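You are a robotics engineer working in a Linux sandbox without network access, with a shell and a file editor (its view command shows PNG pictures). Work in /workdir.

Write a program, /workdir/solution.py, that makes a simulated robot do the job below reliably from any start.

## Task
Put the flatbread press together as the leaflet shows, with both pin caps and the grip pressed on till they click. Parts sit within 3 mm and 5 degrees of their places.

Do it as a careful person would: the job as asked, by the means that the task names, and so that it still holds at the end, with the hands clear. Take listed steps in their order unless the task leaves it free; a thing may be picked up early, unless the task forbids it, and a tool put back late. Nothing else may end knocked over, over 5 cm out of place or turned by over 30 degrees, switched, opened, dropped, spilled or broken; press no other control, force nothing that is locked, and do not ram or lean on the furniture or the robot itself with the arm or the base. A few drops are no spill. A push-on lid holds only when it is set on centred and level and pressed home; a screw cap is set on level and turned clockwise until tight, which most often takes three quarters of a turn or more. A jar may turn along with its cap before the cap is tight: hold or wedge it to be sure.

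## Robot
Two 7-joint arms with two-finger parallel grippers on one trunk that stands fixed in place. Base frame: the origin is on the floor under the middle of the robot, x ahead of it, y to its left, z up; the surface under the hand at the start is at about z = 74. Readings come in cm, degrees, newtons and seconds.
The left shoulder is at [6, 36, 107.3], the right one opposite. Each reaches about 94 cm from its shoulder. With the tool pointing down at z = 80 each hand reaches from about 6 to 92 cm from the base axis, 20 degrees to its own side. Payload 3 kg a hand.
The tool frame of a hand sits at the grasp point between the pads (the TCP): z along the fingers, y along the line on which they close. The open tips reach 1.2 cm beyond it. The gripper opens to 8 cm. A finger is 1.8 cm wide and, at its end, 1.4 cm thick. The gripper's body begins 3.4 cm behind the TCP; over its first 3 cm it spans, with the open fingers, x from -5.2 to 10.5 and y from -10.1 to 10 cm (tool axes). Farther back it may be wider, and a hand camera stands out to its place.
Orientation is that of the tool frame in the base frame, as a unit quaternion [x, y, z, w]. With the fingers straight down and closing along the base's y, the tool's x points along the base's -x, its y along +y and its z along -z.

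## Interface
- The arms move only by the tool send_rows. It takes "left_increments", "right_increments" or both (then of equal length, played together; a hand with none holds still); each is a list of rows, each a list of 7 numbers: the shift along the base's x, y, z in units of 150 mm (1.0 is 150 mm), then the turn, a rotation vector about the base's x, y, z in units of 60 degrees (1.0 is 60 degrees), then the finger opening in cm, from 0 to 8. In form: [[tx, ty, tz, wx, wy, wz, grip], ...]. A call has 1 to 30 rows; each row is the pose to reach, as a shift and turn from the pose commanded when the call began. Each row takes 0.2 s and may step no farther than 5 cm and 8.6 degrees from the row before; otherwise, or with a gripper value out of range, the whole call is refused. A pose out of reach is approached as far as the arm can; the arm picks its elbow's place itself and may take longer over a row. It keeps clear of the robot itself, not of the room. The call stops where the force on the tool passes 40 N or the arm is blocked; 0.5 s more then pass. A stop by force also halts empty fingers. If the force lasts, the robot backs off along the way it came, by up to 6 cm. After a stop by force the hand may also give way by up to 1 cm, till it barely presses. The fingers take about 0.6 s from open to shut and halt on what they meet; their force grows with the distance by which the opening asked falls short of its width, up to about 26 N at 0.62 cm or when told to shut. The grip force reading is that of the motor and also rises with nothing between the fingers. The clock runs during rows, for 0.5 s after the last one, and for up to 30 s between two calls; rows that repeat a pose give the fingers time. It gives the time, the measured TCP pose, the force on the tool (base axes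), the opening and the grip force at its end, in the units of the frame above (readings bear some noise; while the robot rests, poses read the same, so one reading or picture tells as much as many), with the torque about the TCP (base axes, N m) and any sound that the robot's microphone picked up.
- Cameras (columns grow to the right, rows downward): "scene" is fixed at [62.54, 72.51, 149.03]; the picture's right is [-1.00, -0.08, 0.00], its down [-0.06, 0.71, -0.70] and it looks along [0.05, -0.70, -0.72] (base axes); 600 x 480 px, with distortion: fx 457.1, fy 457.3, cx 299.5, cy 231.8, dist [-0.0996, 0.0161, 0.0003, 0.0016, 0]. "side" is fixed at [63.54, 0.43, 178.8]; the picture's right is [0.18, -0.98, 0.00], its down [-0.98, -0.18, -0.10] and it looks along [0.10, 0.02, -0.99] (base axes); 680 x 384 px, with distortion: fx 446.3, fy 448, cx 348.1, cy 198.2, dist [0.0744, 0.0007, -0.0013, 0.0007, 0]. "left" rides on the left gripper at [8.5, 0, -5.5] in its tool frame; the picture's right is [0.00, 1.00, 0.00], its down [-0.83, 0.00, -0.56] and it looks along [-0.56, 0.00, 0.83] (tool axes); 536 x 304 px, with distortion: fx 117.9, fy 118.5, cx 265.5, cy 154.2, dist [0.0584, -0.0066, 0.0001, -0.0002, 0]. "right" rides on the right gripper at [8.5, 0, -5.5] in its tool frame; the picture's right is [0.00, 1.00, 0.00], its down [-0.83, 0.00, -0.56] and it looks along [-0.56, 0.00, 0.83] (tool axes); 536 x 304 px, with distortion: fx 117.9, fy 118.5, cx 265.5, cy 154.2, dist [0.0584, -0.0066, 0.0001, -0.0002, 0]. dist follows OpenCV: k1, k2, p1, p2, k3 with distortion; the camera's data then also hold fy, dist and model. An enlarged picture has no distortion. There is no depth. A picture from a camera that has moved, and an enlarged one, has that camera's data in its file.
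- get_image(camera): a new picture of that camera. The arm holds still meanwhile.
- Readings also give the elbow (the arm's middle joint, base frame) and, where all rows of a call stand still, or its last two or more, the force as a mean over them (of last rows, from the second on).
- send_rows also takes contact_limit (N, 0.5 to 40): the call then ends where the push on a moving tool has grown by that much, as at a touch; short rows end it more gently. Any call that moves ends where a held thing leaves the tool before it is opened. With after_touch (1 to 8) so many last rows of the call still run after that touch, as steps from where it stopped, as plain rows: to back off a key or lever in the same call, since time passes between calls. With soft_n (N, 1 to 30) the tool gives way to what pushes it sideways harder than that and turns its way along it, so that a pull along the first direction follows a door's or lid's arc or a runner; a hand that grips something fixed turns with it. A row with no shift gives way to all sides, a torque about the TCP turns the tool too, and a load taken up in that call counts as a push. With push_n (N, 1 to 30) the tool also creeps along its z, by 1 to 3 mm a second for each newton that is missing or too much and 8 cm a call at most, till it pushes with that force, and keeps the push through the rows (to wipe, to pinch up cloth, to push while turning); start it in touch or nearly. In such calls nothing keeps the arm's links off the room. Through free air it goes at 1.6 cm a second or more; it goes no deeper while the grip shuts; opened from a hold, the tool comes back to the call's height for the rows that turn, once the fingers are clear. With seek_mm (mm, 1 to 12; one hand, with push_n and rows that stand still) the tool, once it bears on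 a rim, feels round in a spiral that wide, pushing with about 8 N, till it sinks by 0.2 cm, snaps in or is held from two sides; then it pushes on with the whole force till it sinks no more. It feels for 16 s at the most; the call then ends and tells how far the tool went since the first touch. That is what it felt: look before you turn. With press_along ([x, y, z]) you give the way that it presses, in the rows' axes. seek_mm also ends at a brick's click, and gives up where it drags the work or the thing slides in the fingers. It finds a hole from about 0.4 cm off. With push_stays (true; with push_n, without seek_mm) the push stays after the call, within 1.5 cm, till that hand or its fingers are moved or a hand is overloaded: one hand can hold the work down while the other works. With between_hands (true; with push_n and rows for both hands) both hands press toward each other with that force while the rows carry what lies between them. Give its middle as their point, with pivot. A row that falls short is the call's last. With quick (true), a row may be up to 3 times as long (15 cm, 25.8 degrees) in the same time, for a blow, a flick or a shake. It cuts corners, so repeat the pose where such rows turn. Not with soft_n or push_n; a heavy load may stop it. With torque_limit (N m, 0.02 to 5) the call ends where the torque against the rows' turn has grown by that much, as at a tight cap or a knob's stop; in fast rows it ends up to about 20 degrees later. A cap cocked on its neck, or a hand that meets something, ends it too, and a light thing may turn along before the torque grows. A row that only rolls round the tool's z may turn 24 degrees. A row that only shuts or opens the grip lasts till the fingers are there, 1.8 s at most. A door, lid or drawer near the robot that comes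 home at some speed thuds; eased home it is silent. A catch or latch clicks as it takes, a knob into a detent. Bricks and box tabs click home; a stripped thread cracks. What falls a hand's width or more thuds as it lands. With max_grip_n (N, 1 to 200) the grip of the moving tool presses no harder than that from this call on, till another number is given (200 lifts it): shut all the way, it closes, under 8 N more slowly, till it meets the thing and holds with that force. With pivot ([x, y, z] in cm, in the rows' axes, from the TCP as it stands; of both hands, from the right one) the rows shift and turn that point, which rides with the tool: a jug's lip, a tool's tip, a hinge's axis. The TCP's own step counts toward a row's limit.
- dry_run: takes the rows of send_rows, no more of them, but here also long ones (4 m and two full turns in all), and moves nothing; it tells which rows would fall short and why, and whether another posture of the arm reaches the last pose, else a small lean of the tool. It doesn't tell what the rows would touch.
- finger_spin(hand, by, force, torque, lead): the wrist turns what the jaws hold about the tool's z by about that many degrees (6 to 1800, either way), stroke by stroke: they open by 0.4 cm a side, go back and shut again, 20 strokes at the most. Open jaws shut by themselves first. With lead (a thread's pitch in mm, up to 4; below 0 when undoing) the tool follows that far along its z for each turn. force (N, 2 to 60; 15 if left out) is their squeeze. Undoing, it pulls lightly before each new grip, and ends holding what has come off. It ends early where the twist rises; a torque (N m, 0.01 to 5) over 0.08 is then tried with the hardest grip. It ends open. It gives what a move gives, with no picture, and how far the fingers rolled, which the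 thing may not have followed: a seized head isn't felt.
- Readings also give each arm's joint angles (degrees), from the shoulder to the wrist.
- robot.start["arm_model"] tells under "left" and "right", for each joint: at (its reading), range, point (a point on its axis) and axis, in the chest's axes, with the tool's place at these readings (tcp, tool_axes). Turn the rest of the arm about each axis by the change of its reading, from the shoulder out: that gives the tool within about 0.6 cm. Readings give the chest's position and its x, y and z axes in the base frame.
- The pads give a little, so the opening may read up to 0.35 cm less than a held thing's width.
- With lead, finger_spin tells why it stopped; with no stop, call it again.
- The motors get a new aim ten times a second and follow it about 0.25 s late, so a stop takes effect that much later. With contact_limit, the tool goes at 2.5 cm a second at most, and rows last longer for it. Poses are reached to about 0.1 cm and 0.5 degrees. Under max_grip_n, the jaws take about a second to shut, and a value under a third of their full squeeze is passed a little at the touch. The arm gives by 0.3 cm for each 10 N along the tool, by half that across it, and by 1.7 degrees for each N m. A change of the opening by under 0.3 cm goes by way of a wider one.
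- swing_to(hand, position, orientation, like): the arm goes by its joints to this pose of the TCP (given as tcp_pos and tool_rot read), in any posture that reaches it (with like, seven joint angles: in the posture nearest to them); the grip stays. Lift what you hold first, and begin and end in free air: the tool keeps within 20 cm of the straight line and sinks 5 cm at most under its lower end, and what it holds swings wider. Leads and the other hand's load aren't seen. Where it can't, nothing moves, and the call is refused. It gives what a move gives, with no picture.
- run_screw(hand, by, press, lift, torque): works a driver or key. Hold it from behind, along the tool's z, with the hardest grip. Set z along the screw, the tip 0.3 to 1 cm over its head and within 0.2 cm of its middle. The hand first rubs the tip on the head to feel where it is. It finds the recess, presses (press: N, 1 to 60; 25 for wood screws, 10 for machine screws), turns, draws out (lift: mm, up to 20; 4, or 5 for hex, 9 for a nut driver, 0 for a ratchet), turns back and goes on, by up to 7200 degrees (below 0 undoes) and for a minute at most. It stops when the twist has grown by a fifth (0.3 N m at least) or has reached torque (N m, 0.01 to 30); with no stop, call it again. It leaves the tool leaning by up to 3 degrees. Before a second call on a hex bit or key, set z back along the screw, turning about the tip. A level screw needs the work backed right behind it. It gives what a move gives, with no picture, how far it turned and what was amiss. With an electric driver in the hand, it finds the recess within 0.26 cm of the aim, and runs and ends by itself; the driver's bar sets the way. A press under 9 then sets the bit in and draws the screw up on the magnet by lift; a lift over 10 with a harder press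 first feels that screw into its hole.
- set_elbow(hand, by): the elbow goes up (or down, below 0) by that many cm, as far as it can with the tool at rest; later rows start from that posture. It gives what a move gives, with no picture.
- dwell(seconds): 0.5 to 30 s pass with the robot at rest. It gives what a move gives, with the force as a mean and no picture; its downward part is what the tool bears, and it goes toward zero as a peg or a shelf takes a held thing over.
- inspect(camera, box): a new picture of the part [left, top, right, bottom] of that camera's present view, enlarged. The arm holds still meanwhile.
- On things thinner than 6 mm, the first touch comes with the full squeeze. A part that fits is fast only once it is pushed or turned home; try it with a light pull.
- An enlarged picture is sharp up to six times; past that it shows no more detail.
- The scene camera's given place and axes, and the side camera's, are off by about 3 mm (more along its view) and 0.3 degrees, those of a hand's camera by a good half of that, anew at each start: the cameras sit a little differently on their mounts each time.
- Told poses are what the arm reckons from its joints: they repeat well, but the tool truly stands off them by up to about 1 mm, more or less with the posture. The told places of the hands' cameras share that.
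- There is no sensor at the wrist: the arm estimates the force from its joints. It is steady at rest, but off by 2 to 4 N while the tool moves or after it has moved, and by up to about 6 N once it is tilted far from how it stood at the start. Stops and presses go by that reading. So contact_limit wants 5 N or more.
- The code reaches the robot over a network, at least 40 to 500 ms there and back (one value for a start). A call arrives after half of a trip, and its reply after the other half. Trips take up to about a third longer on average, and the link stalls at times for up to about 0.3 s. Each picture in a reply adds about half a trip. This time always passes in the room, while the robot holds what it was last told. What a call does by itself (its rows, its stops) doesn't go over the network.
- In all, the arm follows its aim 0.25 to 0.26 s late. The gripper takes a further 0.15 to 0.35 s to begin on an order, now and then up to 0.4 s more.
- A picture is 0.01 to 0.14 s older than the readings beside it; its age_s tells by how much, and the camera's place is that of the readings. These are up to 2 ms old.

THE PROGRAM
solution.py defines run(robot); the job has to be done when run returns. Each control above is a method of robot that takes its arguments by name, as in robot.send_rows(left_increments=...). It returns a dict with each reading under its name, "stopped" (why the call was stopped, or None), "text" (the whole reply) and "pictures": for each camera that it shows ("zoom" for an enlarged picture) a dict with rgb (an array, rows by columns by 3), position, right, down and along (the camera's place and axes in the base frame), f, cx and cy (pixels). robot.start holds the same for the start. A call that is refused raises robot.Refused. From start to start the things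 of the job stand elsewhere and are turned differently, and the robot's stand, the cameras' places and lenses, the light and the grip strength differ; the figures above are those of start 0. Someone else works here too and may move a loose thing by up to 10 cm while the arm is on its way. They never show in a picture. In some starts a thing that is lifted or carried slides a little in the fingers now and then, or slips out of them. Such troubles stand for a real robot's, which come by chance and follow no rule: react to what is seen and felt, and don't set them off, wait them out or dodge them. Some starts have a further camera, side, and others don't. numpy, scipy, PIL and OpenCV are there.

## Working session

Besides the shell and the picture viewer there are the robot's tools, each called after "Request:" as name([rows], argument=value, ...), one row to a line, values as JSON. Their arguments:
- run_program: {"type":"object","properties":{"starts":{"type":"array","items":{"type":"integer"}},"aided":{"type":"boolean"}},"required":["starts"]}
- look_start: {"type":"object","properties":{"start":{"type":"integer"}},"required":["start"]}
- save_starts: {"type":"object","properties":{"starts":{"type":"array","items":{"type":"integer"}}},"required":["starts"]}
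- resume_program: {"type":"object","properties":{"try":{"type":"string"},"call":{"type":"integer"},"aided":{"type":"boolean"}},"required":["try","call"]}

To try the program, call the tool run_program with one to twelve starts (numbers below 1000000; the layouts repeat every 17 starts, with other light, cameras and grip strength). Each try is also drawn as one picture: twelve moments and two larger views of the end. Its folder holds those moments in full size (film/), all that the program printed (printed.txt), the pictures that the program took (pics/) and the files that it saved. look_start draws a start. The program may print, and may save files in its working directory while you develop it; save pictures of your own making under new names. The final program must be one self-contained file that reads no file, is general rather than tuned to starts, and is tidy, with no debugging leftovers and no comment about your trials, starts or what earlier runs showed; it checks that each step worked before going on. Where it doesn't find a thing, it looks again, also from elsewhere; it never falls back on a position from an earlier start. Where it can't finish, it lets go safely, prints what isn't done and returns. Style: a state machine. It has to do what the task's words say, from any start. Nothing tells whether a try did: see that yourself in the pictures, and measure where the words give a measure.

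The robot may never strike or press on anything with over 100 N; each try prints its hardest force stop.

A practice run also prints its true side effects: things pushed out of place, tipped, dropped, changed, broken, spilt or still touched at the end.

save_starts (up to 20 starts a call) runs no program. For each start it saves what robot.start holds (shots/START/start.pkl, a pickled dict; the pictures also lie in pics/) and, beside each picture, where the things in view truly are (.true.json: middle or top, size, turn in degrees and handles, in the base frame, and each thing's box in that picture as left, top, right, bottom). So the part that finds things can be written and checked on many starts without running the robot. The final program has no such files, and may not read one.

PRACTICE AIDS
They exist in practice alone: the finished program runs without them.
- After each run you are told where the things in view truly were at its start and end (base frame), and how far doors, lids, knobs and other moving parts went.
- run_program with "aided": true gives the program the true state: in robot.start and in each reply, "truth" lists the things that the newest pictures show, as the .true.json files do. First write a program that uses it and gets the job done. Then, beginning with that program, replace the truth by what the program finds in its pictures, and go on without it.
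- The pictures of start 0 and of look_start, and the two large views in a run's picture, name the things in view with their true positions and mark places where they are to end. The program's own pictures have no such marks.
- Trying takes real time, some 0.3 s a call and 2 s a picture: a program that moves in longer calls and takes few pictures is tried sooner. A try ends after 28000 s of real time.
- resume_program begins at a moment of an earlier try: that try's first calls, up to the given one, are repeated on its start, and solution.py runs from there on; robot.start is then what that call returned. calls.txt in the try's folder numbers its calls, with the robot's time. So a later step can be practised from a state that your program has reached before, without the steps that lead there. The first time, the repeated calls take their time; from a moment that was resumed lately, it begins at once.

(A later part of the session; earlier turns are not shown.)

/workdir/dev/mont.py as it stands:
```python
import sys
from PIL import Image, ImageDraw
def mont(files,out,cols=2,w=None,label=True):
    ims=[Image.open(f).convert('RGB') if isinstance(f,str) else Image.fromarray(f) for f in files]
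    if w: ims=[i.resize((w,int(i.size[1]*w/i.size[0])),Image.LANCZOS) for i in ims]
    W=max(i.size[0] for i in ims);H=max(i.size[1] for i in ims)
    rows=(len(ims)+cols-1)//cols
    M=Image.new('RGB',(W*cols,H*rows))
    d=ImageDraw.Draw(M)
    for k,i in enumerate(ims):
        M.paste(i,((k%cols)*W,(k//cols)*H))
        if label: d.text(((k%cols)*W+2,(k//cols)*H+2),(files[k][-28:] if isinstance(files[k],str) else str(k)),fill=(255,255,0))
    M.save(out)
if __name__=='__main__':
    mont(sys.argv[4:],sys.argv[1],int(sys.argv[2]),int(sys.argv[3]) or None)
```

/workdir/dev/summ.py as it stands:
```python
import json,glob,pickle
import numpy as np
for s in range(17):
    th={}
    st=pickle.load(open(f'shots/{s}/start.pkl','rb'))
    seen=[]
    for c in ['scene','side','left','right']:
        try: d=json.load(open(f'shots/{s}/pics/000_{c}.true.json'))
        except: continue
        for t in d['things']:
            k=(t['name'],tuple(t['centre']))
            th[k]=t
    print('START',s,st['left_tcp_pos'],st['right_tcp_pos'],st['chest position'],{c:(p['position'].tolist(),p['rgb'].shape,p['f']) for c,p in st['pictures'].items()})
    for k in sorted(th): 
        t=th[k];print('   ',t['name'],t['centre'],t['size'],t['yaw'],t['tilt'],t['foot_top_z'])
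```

Request:
run_program(starts=[5], aided=true)

```text
start 5: the program ran to its end; ended at 100 s after 86 calls; force stops 0; side effects: none; picture: runs/005_start5/film.png
truly, at the start (base frame, cm): press plate middle [67.6, 27.2, 76.0], turned -138.0 degrees; press lever middle [69.2, -17.2, 77.0], turned -85.0 degrees; hinge pin middle [68.3, -29.4, 77.0], turned -90.0 degrees; hinge pin middle [60.8, -30.1, 77.0], turned -90.0 degrees; pin cap middle [84.1, 23.8, 76.6], turned 91.0 degrees; pin cap middle [84.0, 30.8, 76.6], turned 91.0 degrees; lever grip middle [77.3, -26.5, 77.0], turned -85.0 degrees; parts board middle [69.6, -24.7, 75.5], turned -85.0 degrees; press base middle [72.0, 3.5, 77.8], turned -90.0 degrees
truly, at the end (base frame, cm): press plate middle [67.6, 27.2, 76.0], turned -138.0 degrees; press lever middle [69.2, -17.2, 77.0], turned -85.0 degrees; hinge pin middle [68.3, -29.4, 77.0], turned -90.0 degrees; hinge pin middle [60.8, -30.1, 77.0], turned -90.0 degrees; pin cap middle [84.1, 23.8, 76.6], turned 91.0 degrees; pin cap middle [84.0, 30.8, 76.6], turned 91.0 degrees; lever grip middle [77.3, -26.5, 77.0], turned -85.0 degrees; press base middle [72.0, 3.5, 77.8], turned -90.0 degrees; parts board middle [69.6, -24.7, 75.5], turned -85.0 degrees; cap rest middle [84.0, 27.3, 75.1], turned -89.0 degrees
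nd cy of its own 299.8
knuckle1 7.00 times; it has an f, cx and cy of its own 825.2
left [71.31 30.54 86.59] -> [67.73, 32.83, 86.25] [-0.19  0.17 -0.16] [0.5, -0.4, 1.1] 8.0 [-7.3, 28.6, 10.6, 112.1, -7.7, 40.1, -130.3] None
plate2 2.47 times; it has an f, cx and cy of its own 291.0
knuckle2 5.54 times; it has an f, cx and cy of its own 653.3
left [84.1  17.9  85.87] -> [80.48, 20.21, 85.57] [-0.    0.16 -0.16] [0.0, -0.2, 1.4] 8.0 [10.2, 53.7, 2.6, 67.8, -2.5, 58.7, -77.0] None
cap0 5.68 times; it has an f, cx and cy of its own 669.5
left [84.   23.8  83.39] -> [80.42, 26.11, 83.15] [-0.11 -0.23  0.23] [1.2, -1.7, 0.5] 8.0 [17.4, 54.3, -14.1, 72.3, 14.2, 54.8, 1.0] None
cap1 6.45 times; it has an f, cx and cy of its own 760.1
left [83.71 22.73 82.59] -> [80.16, 25.08, 82.34] [-0.06 -0.32  0.05] [0.8, 0.4, 0.2] 8.0 [25.3, 57.0, -24.6, 72.1, 25.0, 55.8, 66.9] None
cap2 5.42 times; it has an f, cx and cy of its own 639.5
left [ 60.  25. 100.] -> [56.47, 27.35, 99.73] [-0.08  0.08 -0.16] [1.1, 0.2, 0.8] 8.0 [18.3, -0.8, -8.6, 131.1, -0.1, 49.7, -80.3] None
right [ 60.  -3. 100.] -> [58.42, -3.16, 100.05] [ 0.   -0.11  0.  ] [-2.4, -0.4, -0.6] 8.0 [24.3, 16.1, 8.4, 108.1, -2.9, 55.9, 34.0] None
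left [60. 16. 98.] -> [56.51, 18.35, 97.71] [ 0.   -0.08 -0.31] [0.7, -1.3, 0.1] 8.0 [18.9, 3.6, -6.1, 131.4, 42.8, 46.5, -108.0] None
pad0 10.26 times; it has an f, cx and cy of its own 1210.1
right [ 60.  -3. 100.] -> [58.41, -3.01, 100.02] [-0.11 -0.03 -0.09] [-1.1, 0.3, -0.7] 8.0 [21.3, 16.4, 11.8, 107.9, -4.1, 56.1, 5.1] None
pad1 10.25 times; it has an f, cx and cy of its own 1208.9
right [ 60.   3. 100.] -> [58.47, 2.93, 100.02] [-0.32  0.    0.16] [-2.0, -0.6, -1.0] 8.0 [18.8, 23.2, 20.4, 99.0, -9.5, 59.6, -47.7] None
pad2 7.36 times; it has an f, cx and cy of its own 868.3
pad3 2.35 times; it has an f, cx and cy of its own 276.9
right [ 60.   3. 100.] -> [58.46, 2.93, 100.04] [-0.32 -0.16  0.  ] [-1.9, -0.6, -1.1] 0.0 [18.8, 23.2, 20.4, 99.1, -9.4, 59.5, -47.5] None
pad4 7.36 times; it has an f, cx and cy of its own 868.3
pad5 6.18 times; it has an f, cx and cy of its own 728.8
right [ 60.   3. 100.] -> [58.46, 2.93, 100.04] [-0.32 -0.16  0.  ] [-2.0, -0.6, -0.8] 2.0 [18.8, 23.2, 20.4, 99.1, -9.4, 59.5, -47.5] None
pad6 6.18 times; it has an f, cx and cy of its own 728.8
right [ 60.  -6. 100.] -> [58.41, -6.05, 100.01] [0.   0.11 0.  ] [-0.6, 0.5, 0.7] 2.0 [22.1, 13.7, 8.1, 111.5, -2.3, 55.0, 31.3] None
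pad7 2.15 times; it has an f, cx and cy of its own 253.8
```

```bash
cd /workdir; grep -E '^(left|right)' runs/005_start5/printed.txt | cut -c1-330 | head -30; cat > dev/pk.py <<'E'
import sys,pickle
sys.path.insert(0,'/workdir/dev')
from mont import mont
out,cols,w,d=sys.argv[1:5]
mont([pickle.load(open(f'{d}/{n}.pkl','rb'))['pictures']['zoom']['rgb'] for n in sys.argv[5:]],out,int(cols),int(w) or None)
E
python3 dev/pk.py /tmp/m.png 2 640 runs/005_start5 pad{0..7}
```

```text
left [ 55.  40. 100.] -> [54.96, 40.02, 100.03] [-0.23  0.    0.11] [0.3, 0.1, 1.2] 8.0 [4.6, -4.4, -9.3, 134.9, -0.7, 49.5, -4.1] None
right [ 68.3  -36.33  89.43] -> [68.28, -36.37, 89.46] [-0.16 -0.   -0.  ] [-1.5, -1.4, 2.3] 8.0 [9.2, 25.9, -10.0, 110.8, 6.1, 43.8, 85.7] None
right [ 69.2  -23.96  91.42] -> [69.22, -23.96, 91.35] [-0.24  0.24 -0.  ] [-0.7, -0.1, -0.1] 8.0 [18.0, 27.1, -7.9, 105.3, 4.5, 48.2, 98.0] None
right [ 70.64 -29.4   88.41] -> [70.62, -29.35, 88.38] [0.   0.23 0.23] [-2.4, 0.4, 1.0] 8.0 [0.2, 30.8, 6.2, 104.2, -4.4, 45.5, 8.5] None
right [ 70.86 -17.2   90.29] -> [70.87, -17.29, 90.31] [-0.11  0.23 -0.23] [-0.9, -0.6, 0.2] 8.0 [9.4, 33.1, 7.8, 97.1, -5.6, 50.4, 19.7] None
right [ 68.3  -32.47  85.29] -> [68.22, -32.48, 85.26] [ 0.16 -0.    0.16] [1.4, -1.0, 0.3] 8.0 [-16.9, 32.0, 21.0, 110.6, -16.8, 40.4, -76.1] None
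right [ 69.2  -21.56  86.82] -> [69.19, -21.64, 86.77] [-0.16  0.   -0.16] [-0.9, 0.0, 1.2] 8.0 [-7.4, 34.1, 22.1, 104.4, -17.5, 44.8, -66.0] None
right [61.5  -3.56 85.4 ] -> [61.53, -3.66, 85.43] [-0.08 -0.08 -0.32] [-1.1, -1.1, -0.1] 8.0 [8.3, 35.2, 23.7, 105.6, -20.0, 43.3, -46.9] None
right [74.   -4.38 84.97] -> [73.96, -4.36, 84.96] [ 0.08  0.24 -0.16] [-2.9, 1.4, 1.9] 8.0 [10.5, 53.7, 20.9, 72.4, -19.7, 57.5, -55.7] None
right [61.5   7.86 89.95] -> [61.49, 7.79, 89.91] [-0.08 -0.08 -0.16] [-0.2, -1.8, 0.9] 8.0 [17.8, 41.6, 25.8, 87.5, -20.6, 55.4, -40.3] None
right [74.    7.6  89.92] -> [73.89, 7.54, 89.92] [ 0.08 -0.08 -0.16] [-1.7, -0.5, 1.3] 8.0 [27.2, 72.7, 19.1, 28.2, -18.5, 80.4, -53.6] None
right [65.6   3.5  90.92] -> [65.64, 3.45, 90.95] [ 0.   -0.23 -0.11] [0.0, 0.7, 0.5] 8.0 [33.0, 39.1, 0.7, 85.4, -0.7, 55.4, 34.0] None
right [77.84  3.5  90.89] -> [76.25, 3.4, 90.82] [-0.11  0.    0.11] [-1.5, -0.8, 0.8] 8.0 [29.2, 69.8, 0.3, 30.8, -0.5, 79.5, 29.3] None
right [58.87  0.87 89.05] -> [57.23, 0.81, 89.06] [ 0.13 -0.32  0.03] [0.4, 1.2, 0.8] 8.0 [26.7, 27.3, 9.6, 109.2, -6.5, 43.7, -5.1] None
right [70.92  0.42 88.82] -> [69.36, 0.33, 88.82] [-0.13  0.32  0.18] [-3.0, 1.0, 0.3] 8.0 [23.9, 44.4, 7.9, 79.9, -6.7, 56.4, -11.8] None
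right [ 55. -25. 100.] -> [53.48, -24.95, 99.98] [-0.11 -0.11  0.  ] [1.2, -0.7, 0.8] 8.0 [14.0, -5.0, -0.8, 135.7, -0.2, 49.2, 13.3] None
left [82.5  13.02 86.12] -> [82.46, 13.07, 86.22] [-0.24  0.08 -0.08] [1.3, 1.2, 1.3] 8.0 [13.0, 66.1, 8.0, 44.6, -7.6, 69.6, -71.1] None
left [61.5  13.02 87.12] -> [61.53, 13.04, 87.17] [-0.24 -0.08  0.16] [0.1, -0.5, 1.0] 8.0 [11.2, 25.2, 11.4, 116.3, -7.4, 38.9, -62.5] None
left [82.5  -0.86 88.95] -> [78.96, 1.5, 88.63] [0.16 0.   0.16] [0.6, -0.6, 0.4] 8.0 [23.2, 73.2, 7.3, 28.0, -7.2, 79.0, -63.2] None
left [61.5  -0.86 89.95] -> [57.95, 1.53, 89.66] [ 0.08 -0.08  0.16] [0.0, -0.5, 0.2] 8.0 [23.1, 25.8, 11.0, 110.8, -7.1, 44.0, -51.7] None
left [82.    3.5  89.09] -> [78.41, 5.8, 88.75] [-0.11  0.11  0.23] [0.5, 0.2, 0.1] 8.0 [25.8, 58.0, -5.8, 55.6, 5.5, 66.7, 20.7] None
left [61.    3.5  90.09] -> [57.39, 5.92, 89.76] [-0.34 -0.23  0.23] [1.2, 0.3, -0.3] 8.0 [37.6, 21.3, -7.4, 117.6, 4.2, 41.0, 27.6] None
left [66.11 25.86 88.69] -> [62.54, 28.24, 88.37] [-0.07 -0.15  0.09] [1.2, 0.8, 0.2] 8.0 [26.3, 20.4, -18.5, 122.9, 10.5, 37.9, 42.7] None
left [72.06 22.24 91.42] -> [68.5, 24.6, 91.11] [ 0.26  0.01 -0.16] [0.6, 0.3, 0.9] 8.0 [12.6, 25.8, -2.4, 107.6, 1.1, 46.7, -38.6] None
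left [71.31 30.54 86.59] -> [67.73, 32.83, 86.25] [-0.19  0.17 -0.16] [0.5, -0.4, 1.1] 8.0 [-7.3, 28.6, 10.6, 112.1, -7.7, 40.1, -130.3] None
left [84.1  17.9  85.87] -> [80.48, 20.21, 85.57] [-0.    0.16 -0.16] [0.0, -0.2, 1.4] 8.0 [10.2, 53.7, 2.6, 67.8, -2.5, 58.7, -77.0] None
left [84.   23.8  83.39] -> [80.42, 26.11, 83.15] [-0.11 -0.23  0.23] [1.2, -1.7, 0.5] 8.0 [17.4, 54.3, -14.1, 72.3, 14.2, 54.8, 1.0] None
left [83.71 22.73 82.59] -> [80.16, 25.08, 82.34] [-0.06 -0.32  0.05] [0.8, 0.4, 0.2] 8.0 [25.3, 57.0, -24.6, 72.1, 25.0, 55.8, 66.9] None
left [ 60.  25. 100.] -> [56.47, 27.35, 99.73] [-0.08  0.08 -0.16] [1.1, 0.2, 0.8] 8.0 [18.3, -0.8, -8.6, 131.1, -0.1, 49.7, -80.3] None
right [ 60.  -3. 100.] -> [58.42, -3.16, 100.05] [ 0.   -0.11  0.  ] [-2.4, -0.4, -0.6] 8.0 [24.3, 16.1, 8.4, 108.1, -2.9, 55.9, 34.0] None
```

View /tmp/m.png

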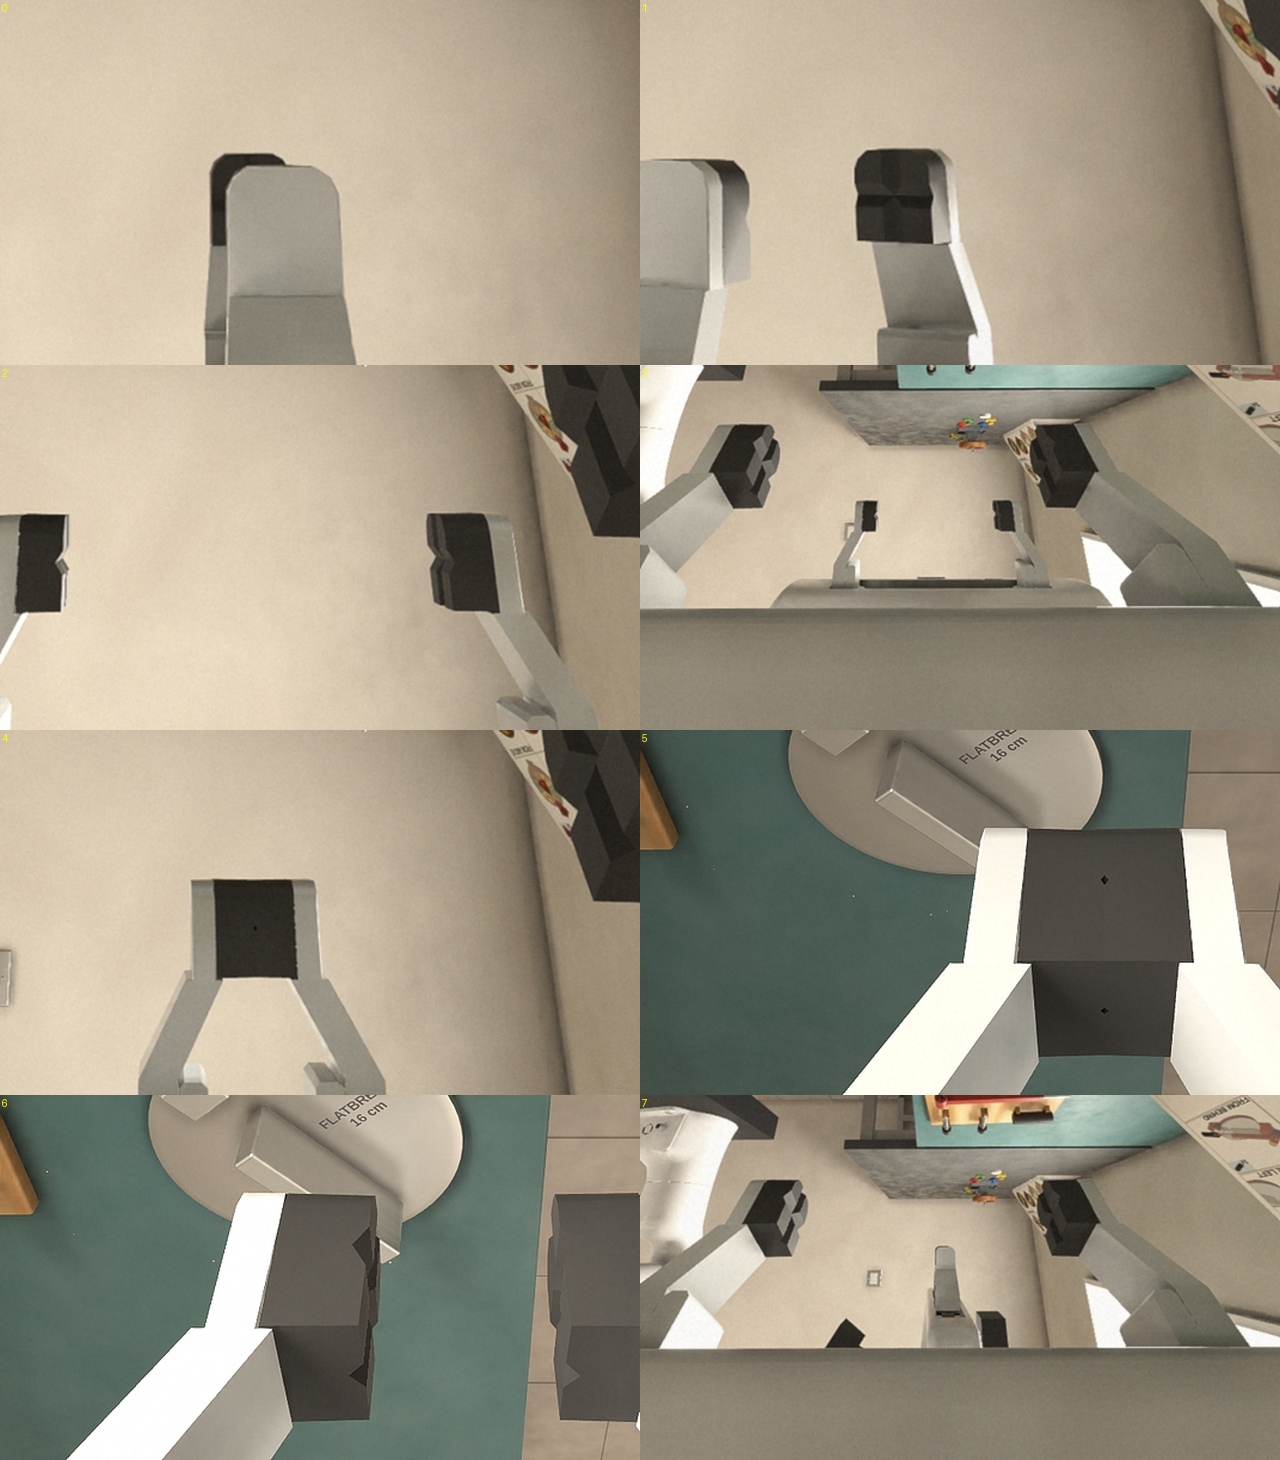

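```bash
cd /workdir; python3 dev/pk.py /tmp/m.png 3 0 runs/005_start5 near0 near1 near4 far4 far5 far6 knuckle0 knuckle1 knuckle2 tang0 eye0 grip2 cap0 cap1 cap2
```

```text
(no output)
```

View /tmp/m.png

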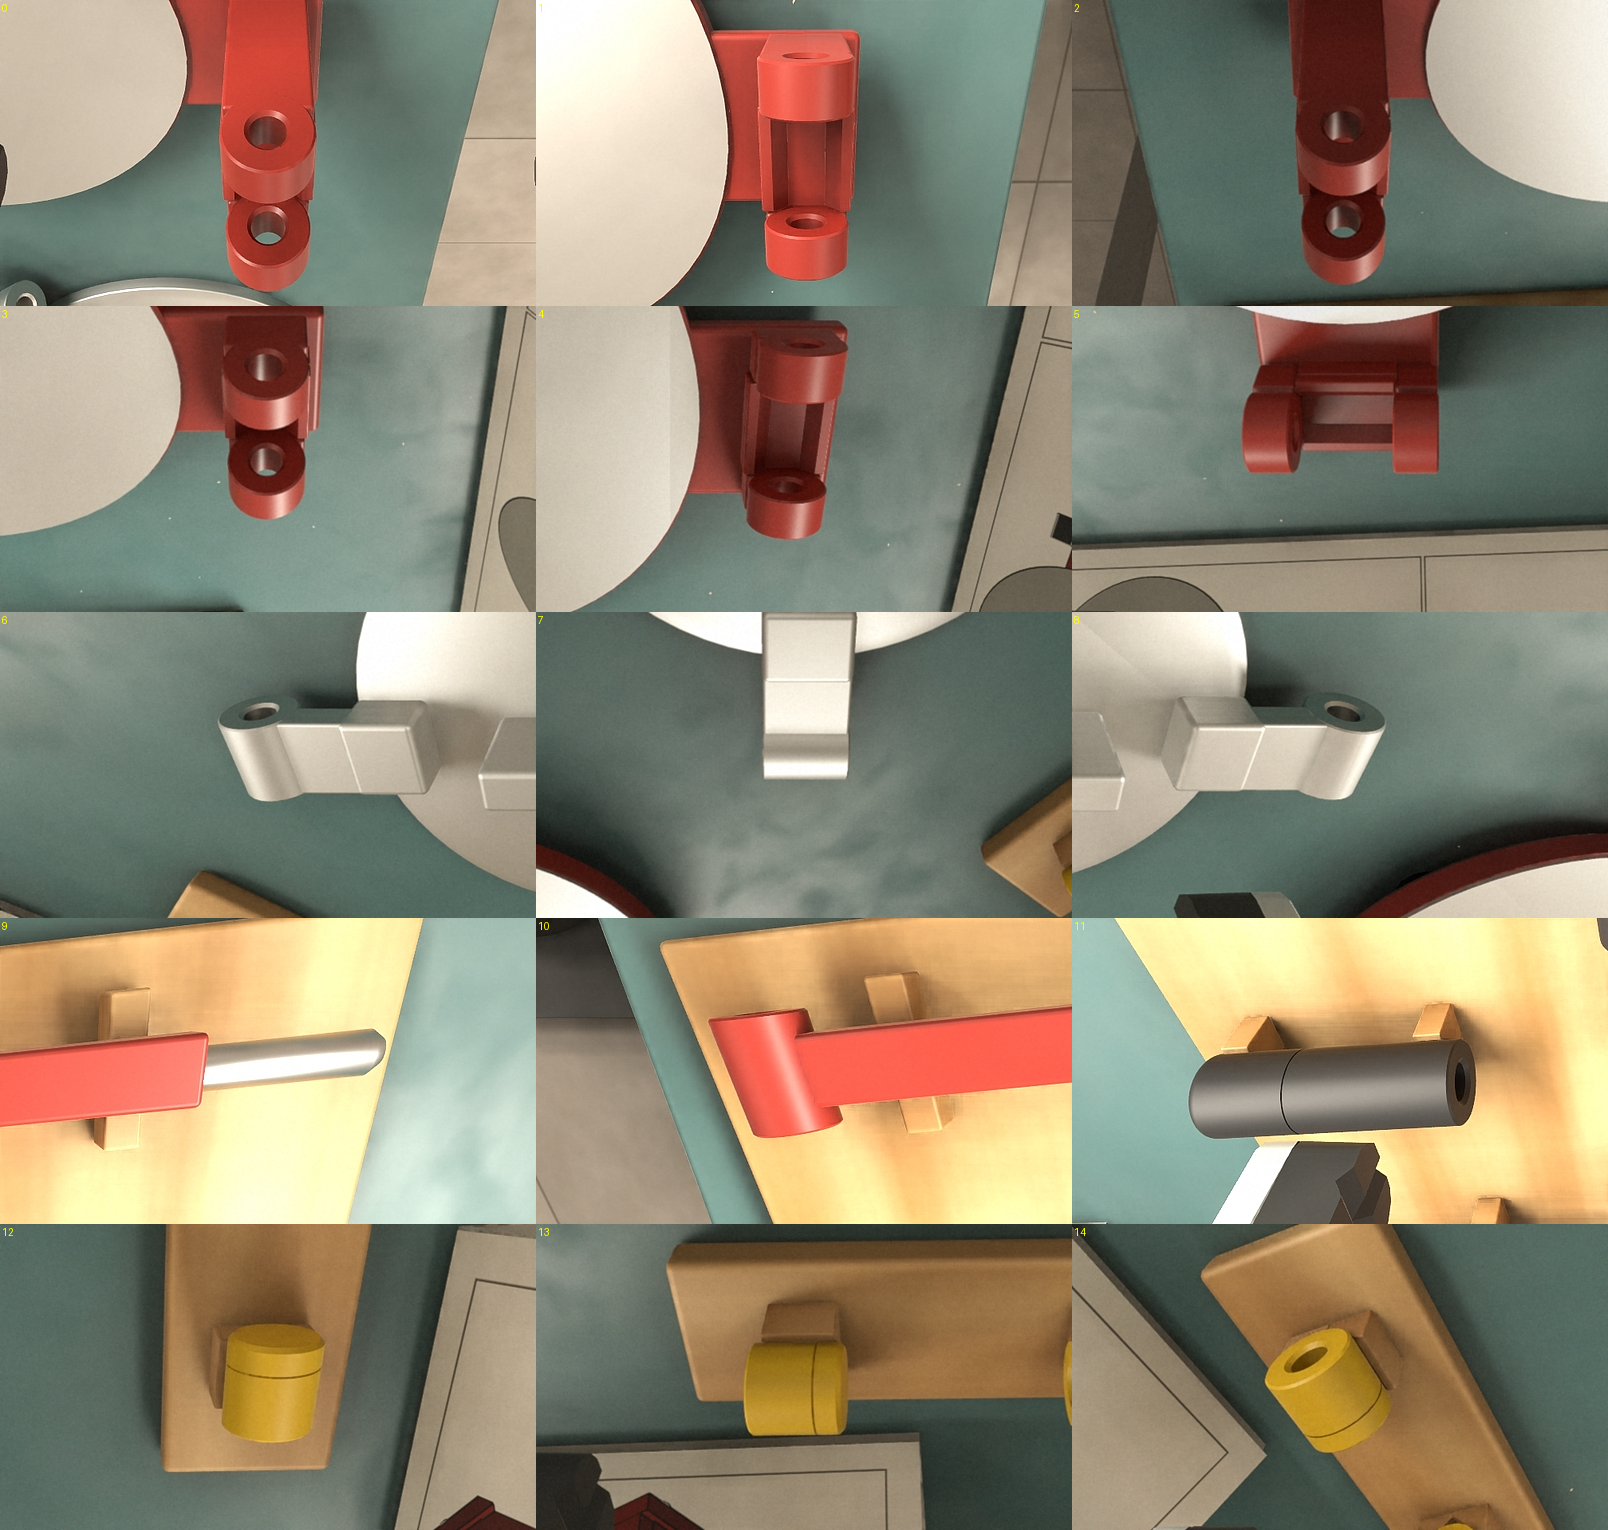

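```bash
cd /workdir
python3 - <<'E'
import pickle,numpy as np,re
from scipy.spatial.transform import Rotation as Rot
np.set_printoptions(precision=4,suppress=True,linewidth=160)
for h in('left','right'):
    A=[]
    for s in range(17):
        st=pickle.load(open(f'shots/{s}/start.pkl','rb'))
        p=st['pictures'][h];am=st['arm_model'][h]
        R=Rot.from_quat(st[h+'_tool_rot']).as_matrix()
        C=np.array(st['chest axes']).T
        R2=C@np.array(am['tool_axes']).T; t2=C@np.array(am['tcp'])+st['chest position']
        A.append(np.r_[R.T@(p['position']-st[h+'_tcp_pos']),R.T@p['along'],R2.T@(p['position']-t2),R2.T@p['along'],R2.T@p['right'],p['f'],p['cx'],p['cy'],p['dist'][0]])
    A=np.array(A);print(h,A.mean(0),A.std(0),sep='\n')
import sys; sys.path.insert(0,'dev')
from mont import mont
mont([pickle.load(open(f'shots/{s}/start.pkl','rb'))['pictures'][h]['rgb'][40:280,90:450] for s in (0,6,8,9,10,13,15,16) for h in('right','left')],'/tmp/m.png',4)
E
```

```text
left
[  8.4988   0.0175  -5.4886  -0.5623  -0.       0.8269   8.4995   0.0201  -5.493   -0.5624  -0.       0.8269  -0.0002   1.      -0.0001 117.9    265.5
 154.2      0.0584]
[0.0552 0.0444 0.0144 0.0009 0.0009 0.0006 0.0501 0.0472 0.0175 0.0006 0.0008 0.0004 0.001  0.     0.0009 0.     0.     0.     0.    ]
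right
[  8.4951   0.009   -5.3993  -0.5622   0.       0.827    8.4985   0.0093  -5.4034  -0.5623  -0.       0.8269  -0.0002   1.      -0.0001 117.9    265.5
 154.2      0.0584]
[0.0277 0.0282 0.0186 0.0008 0.0007 0.0006 0.0296 0.0273 0.0179 0.0007 0.0008 0.0005 0.001  0.     0.0008 0.     0.     0.     0.    ]
```

View /tmp/m.png

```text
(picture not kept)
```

```bash
cd /workdir; python3 - <<'E'
import pickle,numpy as np,cv2
np.set_printoptions(precision=3,suppress=True,linewidth=160)
import sys; sys.path.insert(0,'dev')
from mont import mont
ims=[]
for h in('left','right'):
  for s in (0,2,5,6,7,8,9,10):
    im=pickle.load(open(f'shots/{s}/start.pkl','rb'))['pictures'][h]['rgb'][180:230,185:235]
    im=cv2.resize(im,None,fx=3,fy=3,interpolation=cv2.INTER_CUBIC)
    im[30,:]=(255,0,0); im[:,108]=(255,0,0)
    ims.append(im)
mont(ims,'/tmp/m.png',8)
# camera-in-tool within one run
import re
from scipy.spatial.transform import Rotation as Rot
last={}
for l in open('runs/005_start5/printed.txt'):
    m=re.match(r'(left|right) \[.*?\] -> (\[.*?\]) (\[.*?\])',l)
    if m: cur=m.group(1);last[cur]=np.array(eval(m.group(2)));cmd=np.array(re.findall(r'-?\d+\.?\d*',l)[:3],float);continue
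    n=l.split()[0]
    if n.startswith('pad'):break
    p=pickle.load(open(f'runs/005_start5/{n}.pkl','rb'))['pictures']['zoom']
    Rc=np.array([p['right'],p['down'],p['along']]).T
    M=np.array([[0,1,0],[-.8269,0,-.5623],[-.5623,0,.8269]]).T
    R=Rc@M.T
    print(cur,n,R.T@(p['position']-last[cur]),R.T@(p['position']-cmd),R[:,2]*57.3)
E
```

```text
right pin0 [ 8.48   0.025 -5.335] [ 8.44   0.005 -5.365] [ -0.242  -0.103 -57.298]
right grip0 [ 8.489  0.016 -5.377] [ 8.449 -0.004 -5.407] [ -0.218  -0.116 -57.299]
right lever0 [ 8.553 -0.013 -5.466] [ 8.553  0.007 -5.396] [ -0.209  -0.173 -57.297]
right tang0 [ 8.507 -0.014 -5.459] [ 8.507  0.006 -5.389] [ -0.204  -0.132 -57.296]
right eye0 [ 8.509 -0.02  -5.456] [ 8.509  0.    -5.386] [ -0.213  -0.111 -57.296]
right pin1 [ 8.515 -0.038 -5.392] [ 8.535  0.012 -5.362] [ -0.259   0.017 -57.301]
right grip1 [ 8.513 -0.019 -5.405] [ 8.533  0.031 -5.375] [ -0.238   0.02  -57.301]
right lever1 [ 8.561  0.127 -5.396] [ 8.551  0.037 -5.416] [ -0.227  -0.045 -57.295]
right tang1 [ 8.54   0.106 -5.408] [ 8.53   0.016 -5.428] [ -0.215  -0.002 -57.296]
right eye1 [ 8.54   0.107 -5.408] [ 8.53   0.017 -5.428] [ -0.215   0.002 -57.296]
right pin2 [ 8.52  -0.002 -5.415] [ 8.53   0.078 -5.385] [ -0.032   0.103 -57.298]
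right grip2 [ 8.491 -0.013 -5.424] [ 8.501  0.067 -5.394] [ -0.031   0.095 -57.299]
right lever2 [ 8.402  0.032 -5.412] [ 8.482  0.042 -5.362] [ -0.022   0.083 -57.298]
right tang2 [ 8.409  0.036 -5.416] [ 8.489  0.046 -5.366] [ -0.005   0.111 -57.296]
right eye2 [ 8.398  0.039 -5.407] [ 8.478  0.049 -5.357] [ -0.008   0.119 -57.295]
right near0 [ 8.399  0.053 -5.362] [ 8.499  0.023 -5.392] [  0.02    0.013 -57.299]
right disc0 [ 8.565  0.028 -5.439] [ 8.545  0.068 -5.429] [ -0.06    0.059 -57.302]
right far0 [ 8.565  0.041 -5.439] [ 8.545  0.081 -5.429] [ -0.011   0.059 -57.302]
right near1 [ 8.494 -0.013 -5.43 ] [ 8.564 -0.003 -5.39 ] [  0.015   0.067 -57.301]
right disc1 [ 8.493  0.008 -5.39 ] [ 8.553  0.118 -5.39 ] [  0.      0.07  -57.296]
right far1 [ 8.504  0.006 -5.379] [ 8.564  0.115 -5.379] [  0.006   0.062 -57.297]
right near2 [ 8.543  0.035 -5.411] [ 8.503 -0.015 -5.441] [  0.075  -0.05  -57.299]
right disc2 [ 8.507  0.065 -5.484] [10.098 -0.03  -5.414] [  0.025  -0.094 -57.3  ]
right far2 [ 8.507  0.065 -5.474] [10.098 -0.03  -5.404] [  0.025  -0.097 -57.3  ]
right near3 [ 8.481  0.03  -5.389] [ 9.684  1.146 -5.404] [  0.168   0.108 -57.297]
right disc3 [ 8.522  0.027 -5.385] [ 9.688  1.068 -5.379] [ -0.194  -0.139 -57.296]
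right far3 [ 8.522  0.043 -5.416] [ 9.687  1.084 -5.413] [ -0.111  -0.115 -57.299]
left far4 [ 8.533 -0.032 -5.346] [ 8.583 -0.072 -5.447] [ -0.177  -0.178 -57.3  ]
left near4 [ 8.59  -0.073 -5.443] [ 8.609 -0.043 -5.493] [ -0.036  -0.219 -57.3  ]
left far5 [ 8.549 -0.025 -5.537] [10.914 -3.561 -5.214] [  0.002   0.086 -57.301]
left near5 [ 8.589 -0.022 -5.475] [10.987 -3.566 -5.181] [ -0.004   0.099 -57.299]
left far6 [ 8.513  0.037 -5.525] [12.096  2.348 -5.191] [ -0.033  -0.187 -57.3  ]
left near6 [ 8.524  0.01  -5.509] [12.128  2.44  -5.192] [  0.062  -0.221 -57.297]
left plate0 [ 8.487  0.076 -5.472] [ 9.543  4.236 -5.165] [  0.199   0.    -57.301]
left knuckle0 [ 8.518  0.046 -5.477] [ 9.58   4.204 -5.168] [  0.2     0.052 -57.3  ]
left plate1 [ 8.542 -0.012 -5.474] [12.674 -1.088 -5.155] [  0.002   0.23  -57.297]
left knuckle1 [ 8.546 -0.008 -5.487] [12.68  -1.079 -5.169] [  0.023   0.226 -57.297]
left plate2 [ 8.519 -0.065 -5.528] [ 7.388 -4.161 -5.18 ] [ -0.186  -0.077 -57.299]
left knuckle2 [ 8.52  -0.055 -5.537] [ 7.394 -4.152 -5.189] [ -0.181  -0.071 -57.3  ]
left cap0 [ 8.595 -0.037 -5.462] [10.897 -3.66  -5.147] [ -0.193   0.057 -57.303]
left cap1 [ 8.519  0.119 -5.486] [12.094  2.437 -5.257] [  0.111  -0.093 -57.296]
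left cap2 [ 8.526  0.048 -5.508] [ 7.535  4.189 -5.275] [  0.25   -0.033 -57.299]
```

View /tmp/m.png

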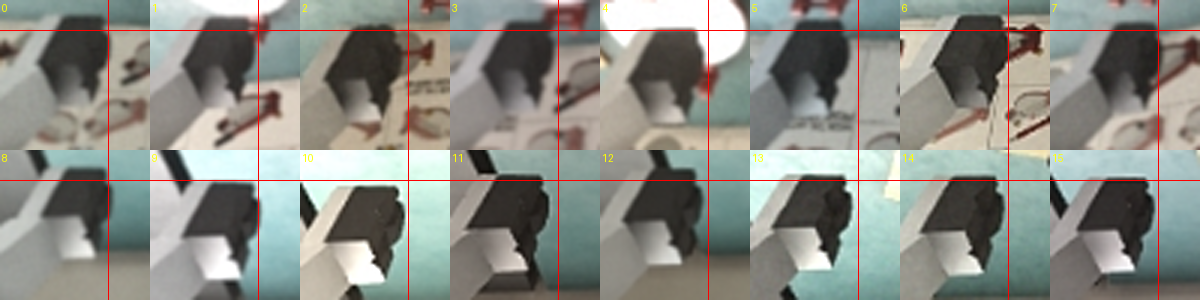

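```bash
cd /workdir; mkdir -p src
cat > src/a_geom.py <<'E'
# ---------------------------------------------------------------- geometry

X, Y, Z = np.eye(3)


def frame(origin=(0, 0, 0), axes=None):
    pose = np.eye(4)
    pose[:3, 3] = origin
    if axes is not None:
        pose[:3, :3] = axes
    return pose


def shift(x=0.0, y=0.0, z=0.0):
    return frame((x, y, z))


def turn(axis, degrees):
    return frame(axes=cv2.Rodrigues(np.asarray(axis, float) * math.radians(degrees))[0])


def inverse(pose):
    return frame(-pose[:3, :3].T @ pose[:3, 3], pose[:3, :3].T)


def apply(pose, points):
    return np.asarray(points, float) @ pose[:3, :3].T + pose[:3, 3]


def unit(vector):
    return vector / np.maximum(np.linalg.norm(vector, axis=-1, keepdims=True), 1e-12)


def along(origin, direction):
    """The pose at origin whose x is the direction and whose y is level."""
    x = unit(np.asarray(direction, float))
    y = unit(np.cross(Z, x)) if abs(x[2]) < 0.999 else Y
    return frame(origin, np.column_stack([x, y, np.cross(x, y)]))


def heading(pose):
    return math.degrees(math.atan2(pose[1, 0], pose[0, 0]))


def difference(start, end):
    """The shift and the rotation vector (degrees, base axes) from one pose to another."""
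    rotation = Rotation.from_matrix(end[:3, :3] @ start[:3, :3].T)
    return end[:3, 3] - start[:3, 3], rotation.as_rotvec(degrees=True)


def apart(start, end):
    """Distance and angle between two poses."""
    offset, rotation = difference(start, end)
    return np.linalg.norm(offset), np.linalg.norm(rotation)


def nudged(pose, offset, rotation=(0, 0, 0)):
    """The pose shifted, and turned about its own origin, in base axes."""
    return frame(pose[:3, 3] + offset, turn(rotation, 1)[:3, :3] @ pose[:3, :3])


class Solid:
    """A box, or a cylinder along its own x, with slightly rounded edges."""

    def __init__(self, pose, half, is_round, colour, bevel):
        self.pose, self.half = pose, np.asarray(half, float)
        self.is_round, self.colour, self.bevel = is_round, colour, bevel

    def at(self, pose):
        return Solid(pose @ self.pose, self.half, self.is_round, self.colour, self.bevel)

    def outline(self, eye, spacing):
        """Points of the silhouette as seen from the eye, and their outward normals."""
        half = np.maximum(self.half - self.bevel, 1e-3)
        eye = apply(inverse(self.pose), eye)
        edges = self._round_edges if self.is_round else self._box_edges
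        points, tangents = (np.concatenate(a) for a in zip(*edges(eye, half, spacing)))
        normals = unit(np.cross(tangents, points - eye))
        normals *= np.sign(np.sum(normals * points, axis=1))[:, None]
        return apply(self.pose, points + self.bevel * normals), normals @ self.pose[:3, :3].T

    @staticmethod
    def _line(middle, axis, half_length, spacing):
        count = int(2 * half_length / spacing + 0.5)
        steps = ((np.arange(count) + 0.5) / max(count, 1) * 2 - 1) * half_length
        return middle + np.outer(steps, axis), np.tile(axis, (count, 1))

    def _box_edges(self, eye, half, spacing):
        yield np.zeros((0, 3)), np.zeros((0, 3))
        for i, a, b in itertools.product(range(3), (-1, 1), (-1, 1)):
            j, k = (i + 1) % 3, (i + 2) % 3
            if (a * eye[j] > half[j]) != (b * eye[k] > half[k]):
                middle = np.zeros(3)
                middle[j], middle[k] = a * half[j], b * half[k]
                yield self._line(middle, np.eye(3)[i], half[i], spacing)

    def _round_edges(self, eye, half, spacing):
        length, radius = half[:2]
        angles = np.linspace(0, 2 * np.pi, int(2 * np.pi * self.half[1] / spacing) + 4)[:-1]
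        radial = np.outer(np.cos(angles), Y) + np.outer(np.sin(angles), Z)
        for end in (-1, 1):
            rim = radial[(radial @ eye > radius) != (end * eye[0] > length)]
            yield rim * radius + end * length * X, np.cross(X, rim)
        away = math.hypot(eye[1], eye[2])
        for side in (-1, 1) if away > radius else ():
            angle = math.atan2(eye[2], eye[1]) + side * math.acos(radius / away)
            middle = radius * (math.cos(angle) * Y + math.sin(angle) * Z)
            yield self._line(middle, X, length, spacing)

    def skin(self, spacing):
        """Points spread over the surface."""
        counts = np.ceil(2 * self.half / spacing).astype(int) + (2 if self.is_round else 1)
        grid = np.stack(np.meshgrid(*(np.linspace(-1, 1, n) for n in counts)), -1).reshape(-1, 3)
        grid = grid[np.abs(grid).max(axis=1) > 0.999]
        if self.is_round:
            grid[:, 1:] = unit(grid[:, 1:]) * np.abs(grid[:, 1:]).max(axis=1, keepdims=True)
        return apply(self.pose, grid * self.half)

    def distance(self, points):
        """Signed distance of the points from the surface."""
        local = np.abs((points - self.pose[:3, 3]) @ self.pose[:3, :3])
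        if self.is_round:
            local = np.stack([local[..., 0], np.hypot(local[..., 1], local[..., 2])], -1)
        over = local - self.half[:local.shape[-1]]
        return np.linalg.norm(np.maximum(over, 0), axis=-1) + np.minimum(over.max(axis=-1), 0)

    def hit(self, eye, rays):
        """How far along each unit ray it is met; infinite for a miss."""
        eye = apply(inverse(self.pose), eye)
        rays = rays @ self.pose[:3, :3] + 1e-12
        slabs = 1 if self.is_round else 3
        middle = -eye[:slabs] / rays[:, :slabs]
        reach = self.half[:slabs] / np.abs(rays[:, :slabs])
        near, far = (middle - reach).max(axis=1), (middle + reach).min(axis=1)
        if self.is_round:
            square = np.sum(rays[:, 1:] ** 2, axis=1)
            middle = -(rays[:, 1:] @ eye[1:]) / square
            reach = middle ** 2 - (eye[1:] @ eye[1:] - self.half[1] ** 2) / square
            reach = np.sign(reach) * np.sqrt(np.abs(reach))
            near, far = np.maximum(near, middle - reach), np.minimum(far, middle + reach)
        return np.where((near < far) & (near > 0), near, np.inf)


def block(xs, ys, zs, colour=None, bevel=0.08):
    spans = np.array([xs, ys, zs], float)
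    return Solid(frame(spans.mean(axis=1)), np.ptp(spans, axis=1) / 2, False, colour, bevel)


def rod(start, end, radius, colour=None, bevel=0.06):
    start, end = np.array(start, float), np.array(end, float)
    half = (np.linalg.norm(end - start) / 2, radius, radius)
    return Solid(along((start + end) / 2, end - start), half, True, colour, bevel)


def placed(solids, pose):
    return [solid.at(pose) for solid in solids]


def first_hits(solids, eye, rays):
    """Depth and colour of the nearest solid along each ray."""
    depths = np.array([solid.hit(eye, rays) for solid in solids])
    colours = np.array([solid.colour or "" for solid in solids])[depths.argmin(axis=0)]
    depth = depths.min(axis=0)
    return depth, np.where(np.isfinite(depth), colours, "")
E
cat > dev/colstat.py <<'E'
import pickle,numpy as np,cv2,sys
sys.path.insert(0,'dev')
from mont import mont
ims=[]
for d,n in [('005_start5','pin0'),('005_start5','near1'),('005_start5','plate1'),('005_start5','cap2'),('003_start2','b'),('004_start10','lever0')]:
    im=pickle.load(open(f'runs/{d}/{n}.pkl','rb'))['pictures']['zoom']['rgb']
    f=im.astype(np.float32);R,G,B=f.transpose(2,0,1)
    r=(R-G)/(R+G+20);y=(G-B)/(G+B+20)
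    cm=lambda a:cv2.applyColorMap(np.clip((a+.3)*255,0,255).astype(np.uint8),cv2.COLORMAP_TURBO)[...,::-1].copy()
    ims+=[im,cm(r),cm(y)]
mont(ims,'/tmp/m.png',3,400)
E
python3 dev/colstat.py
```

```text
(no output)
```

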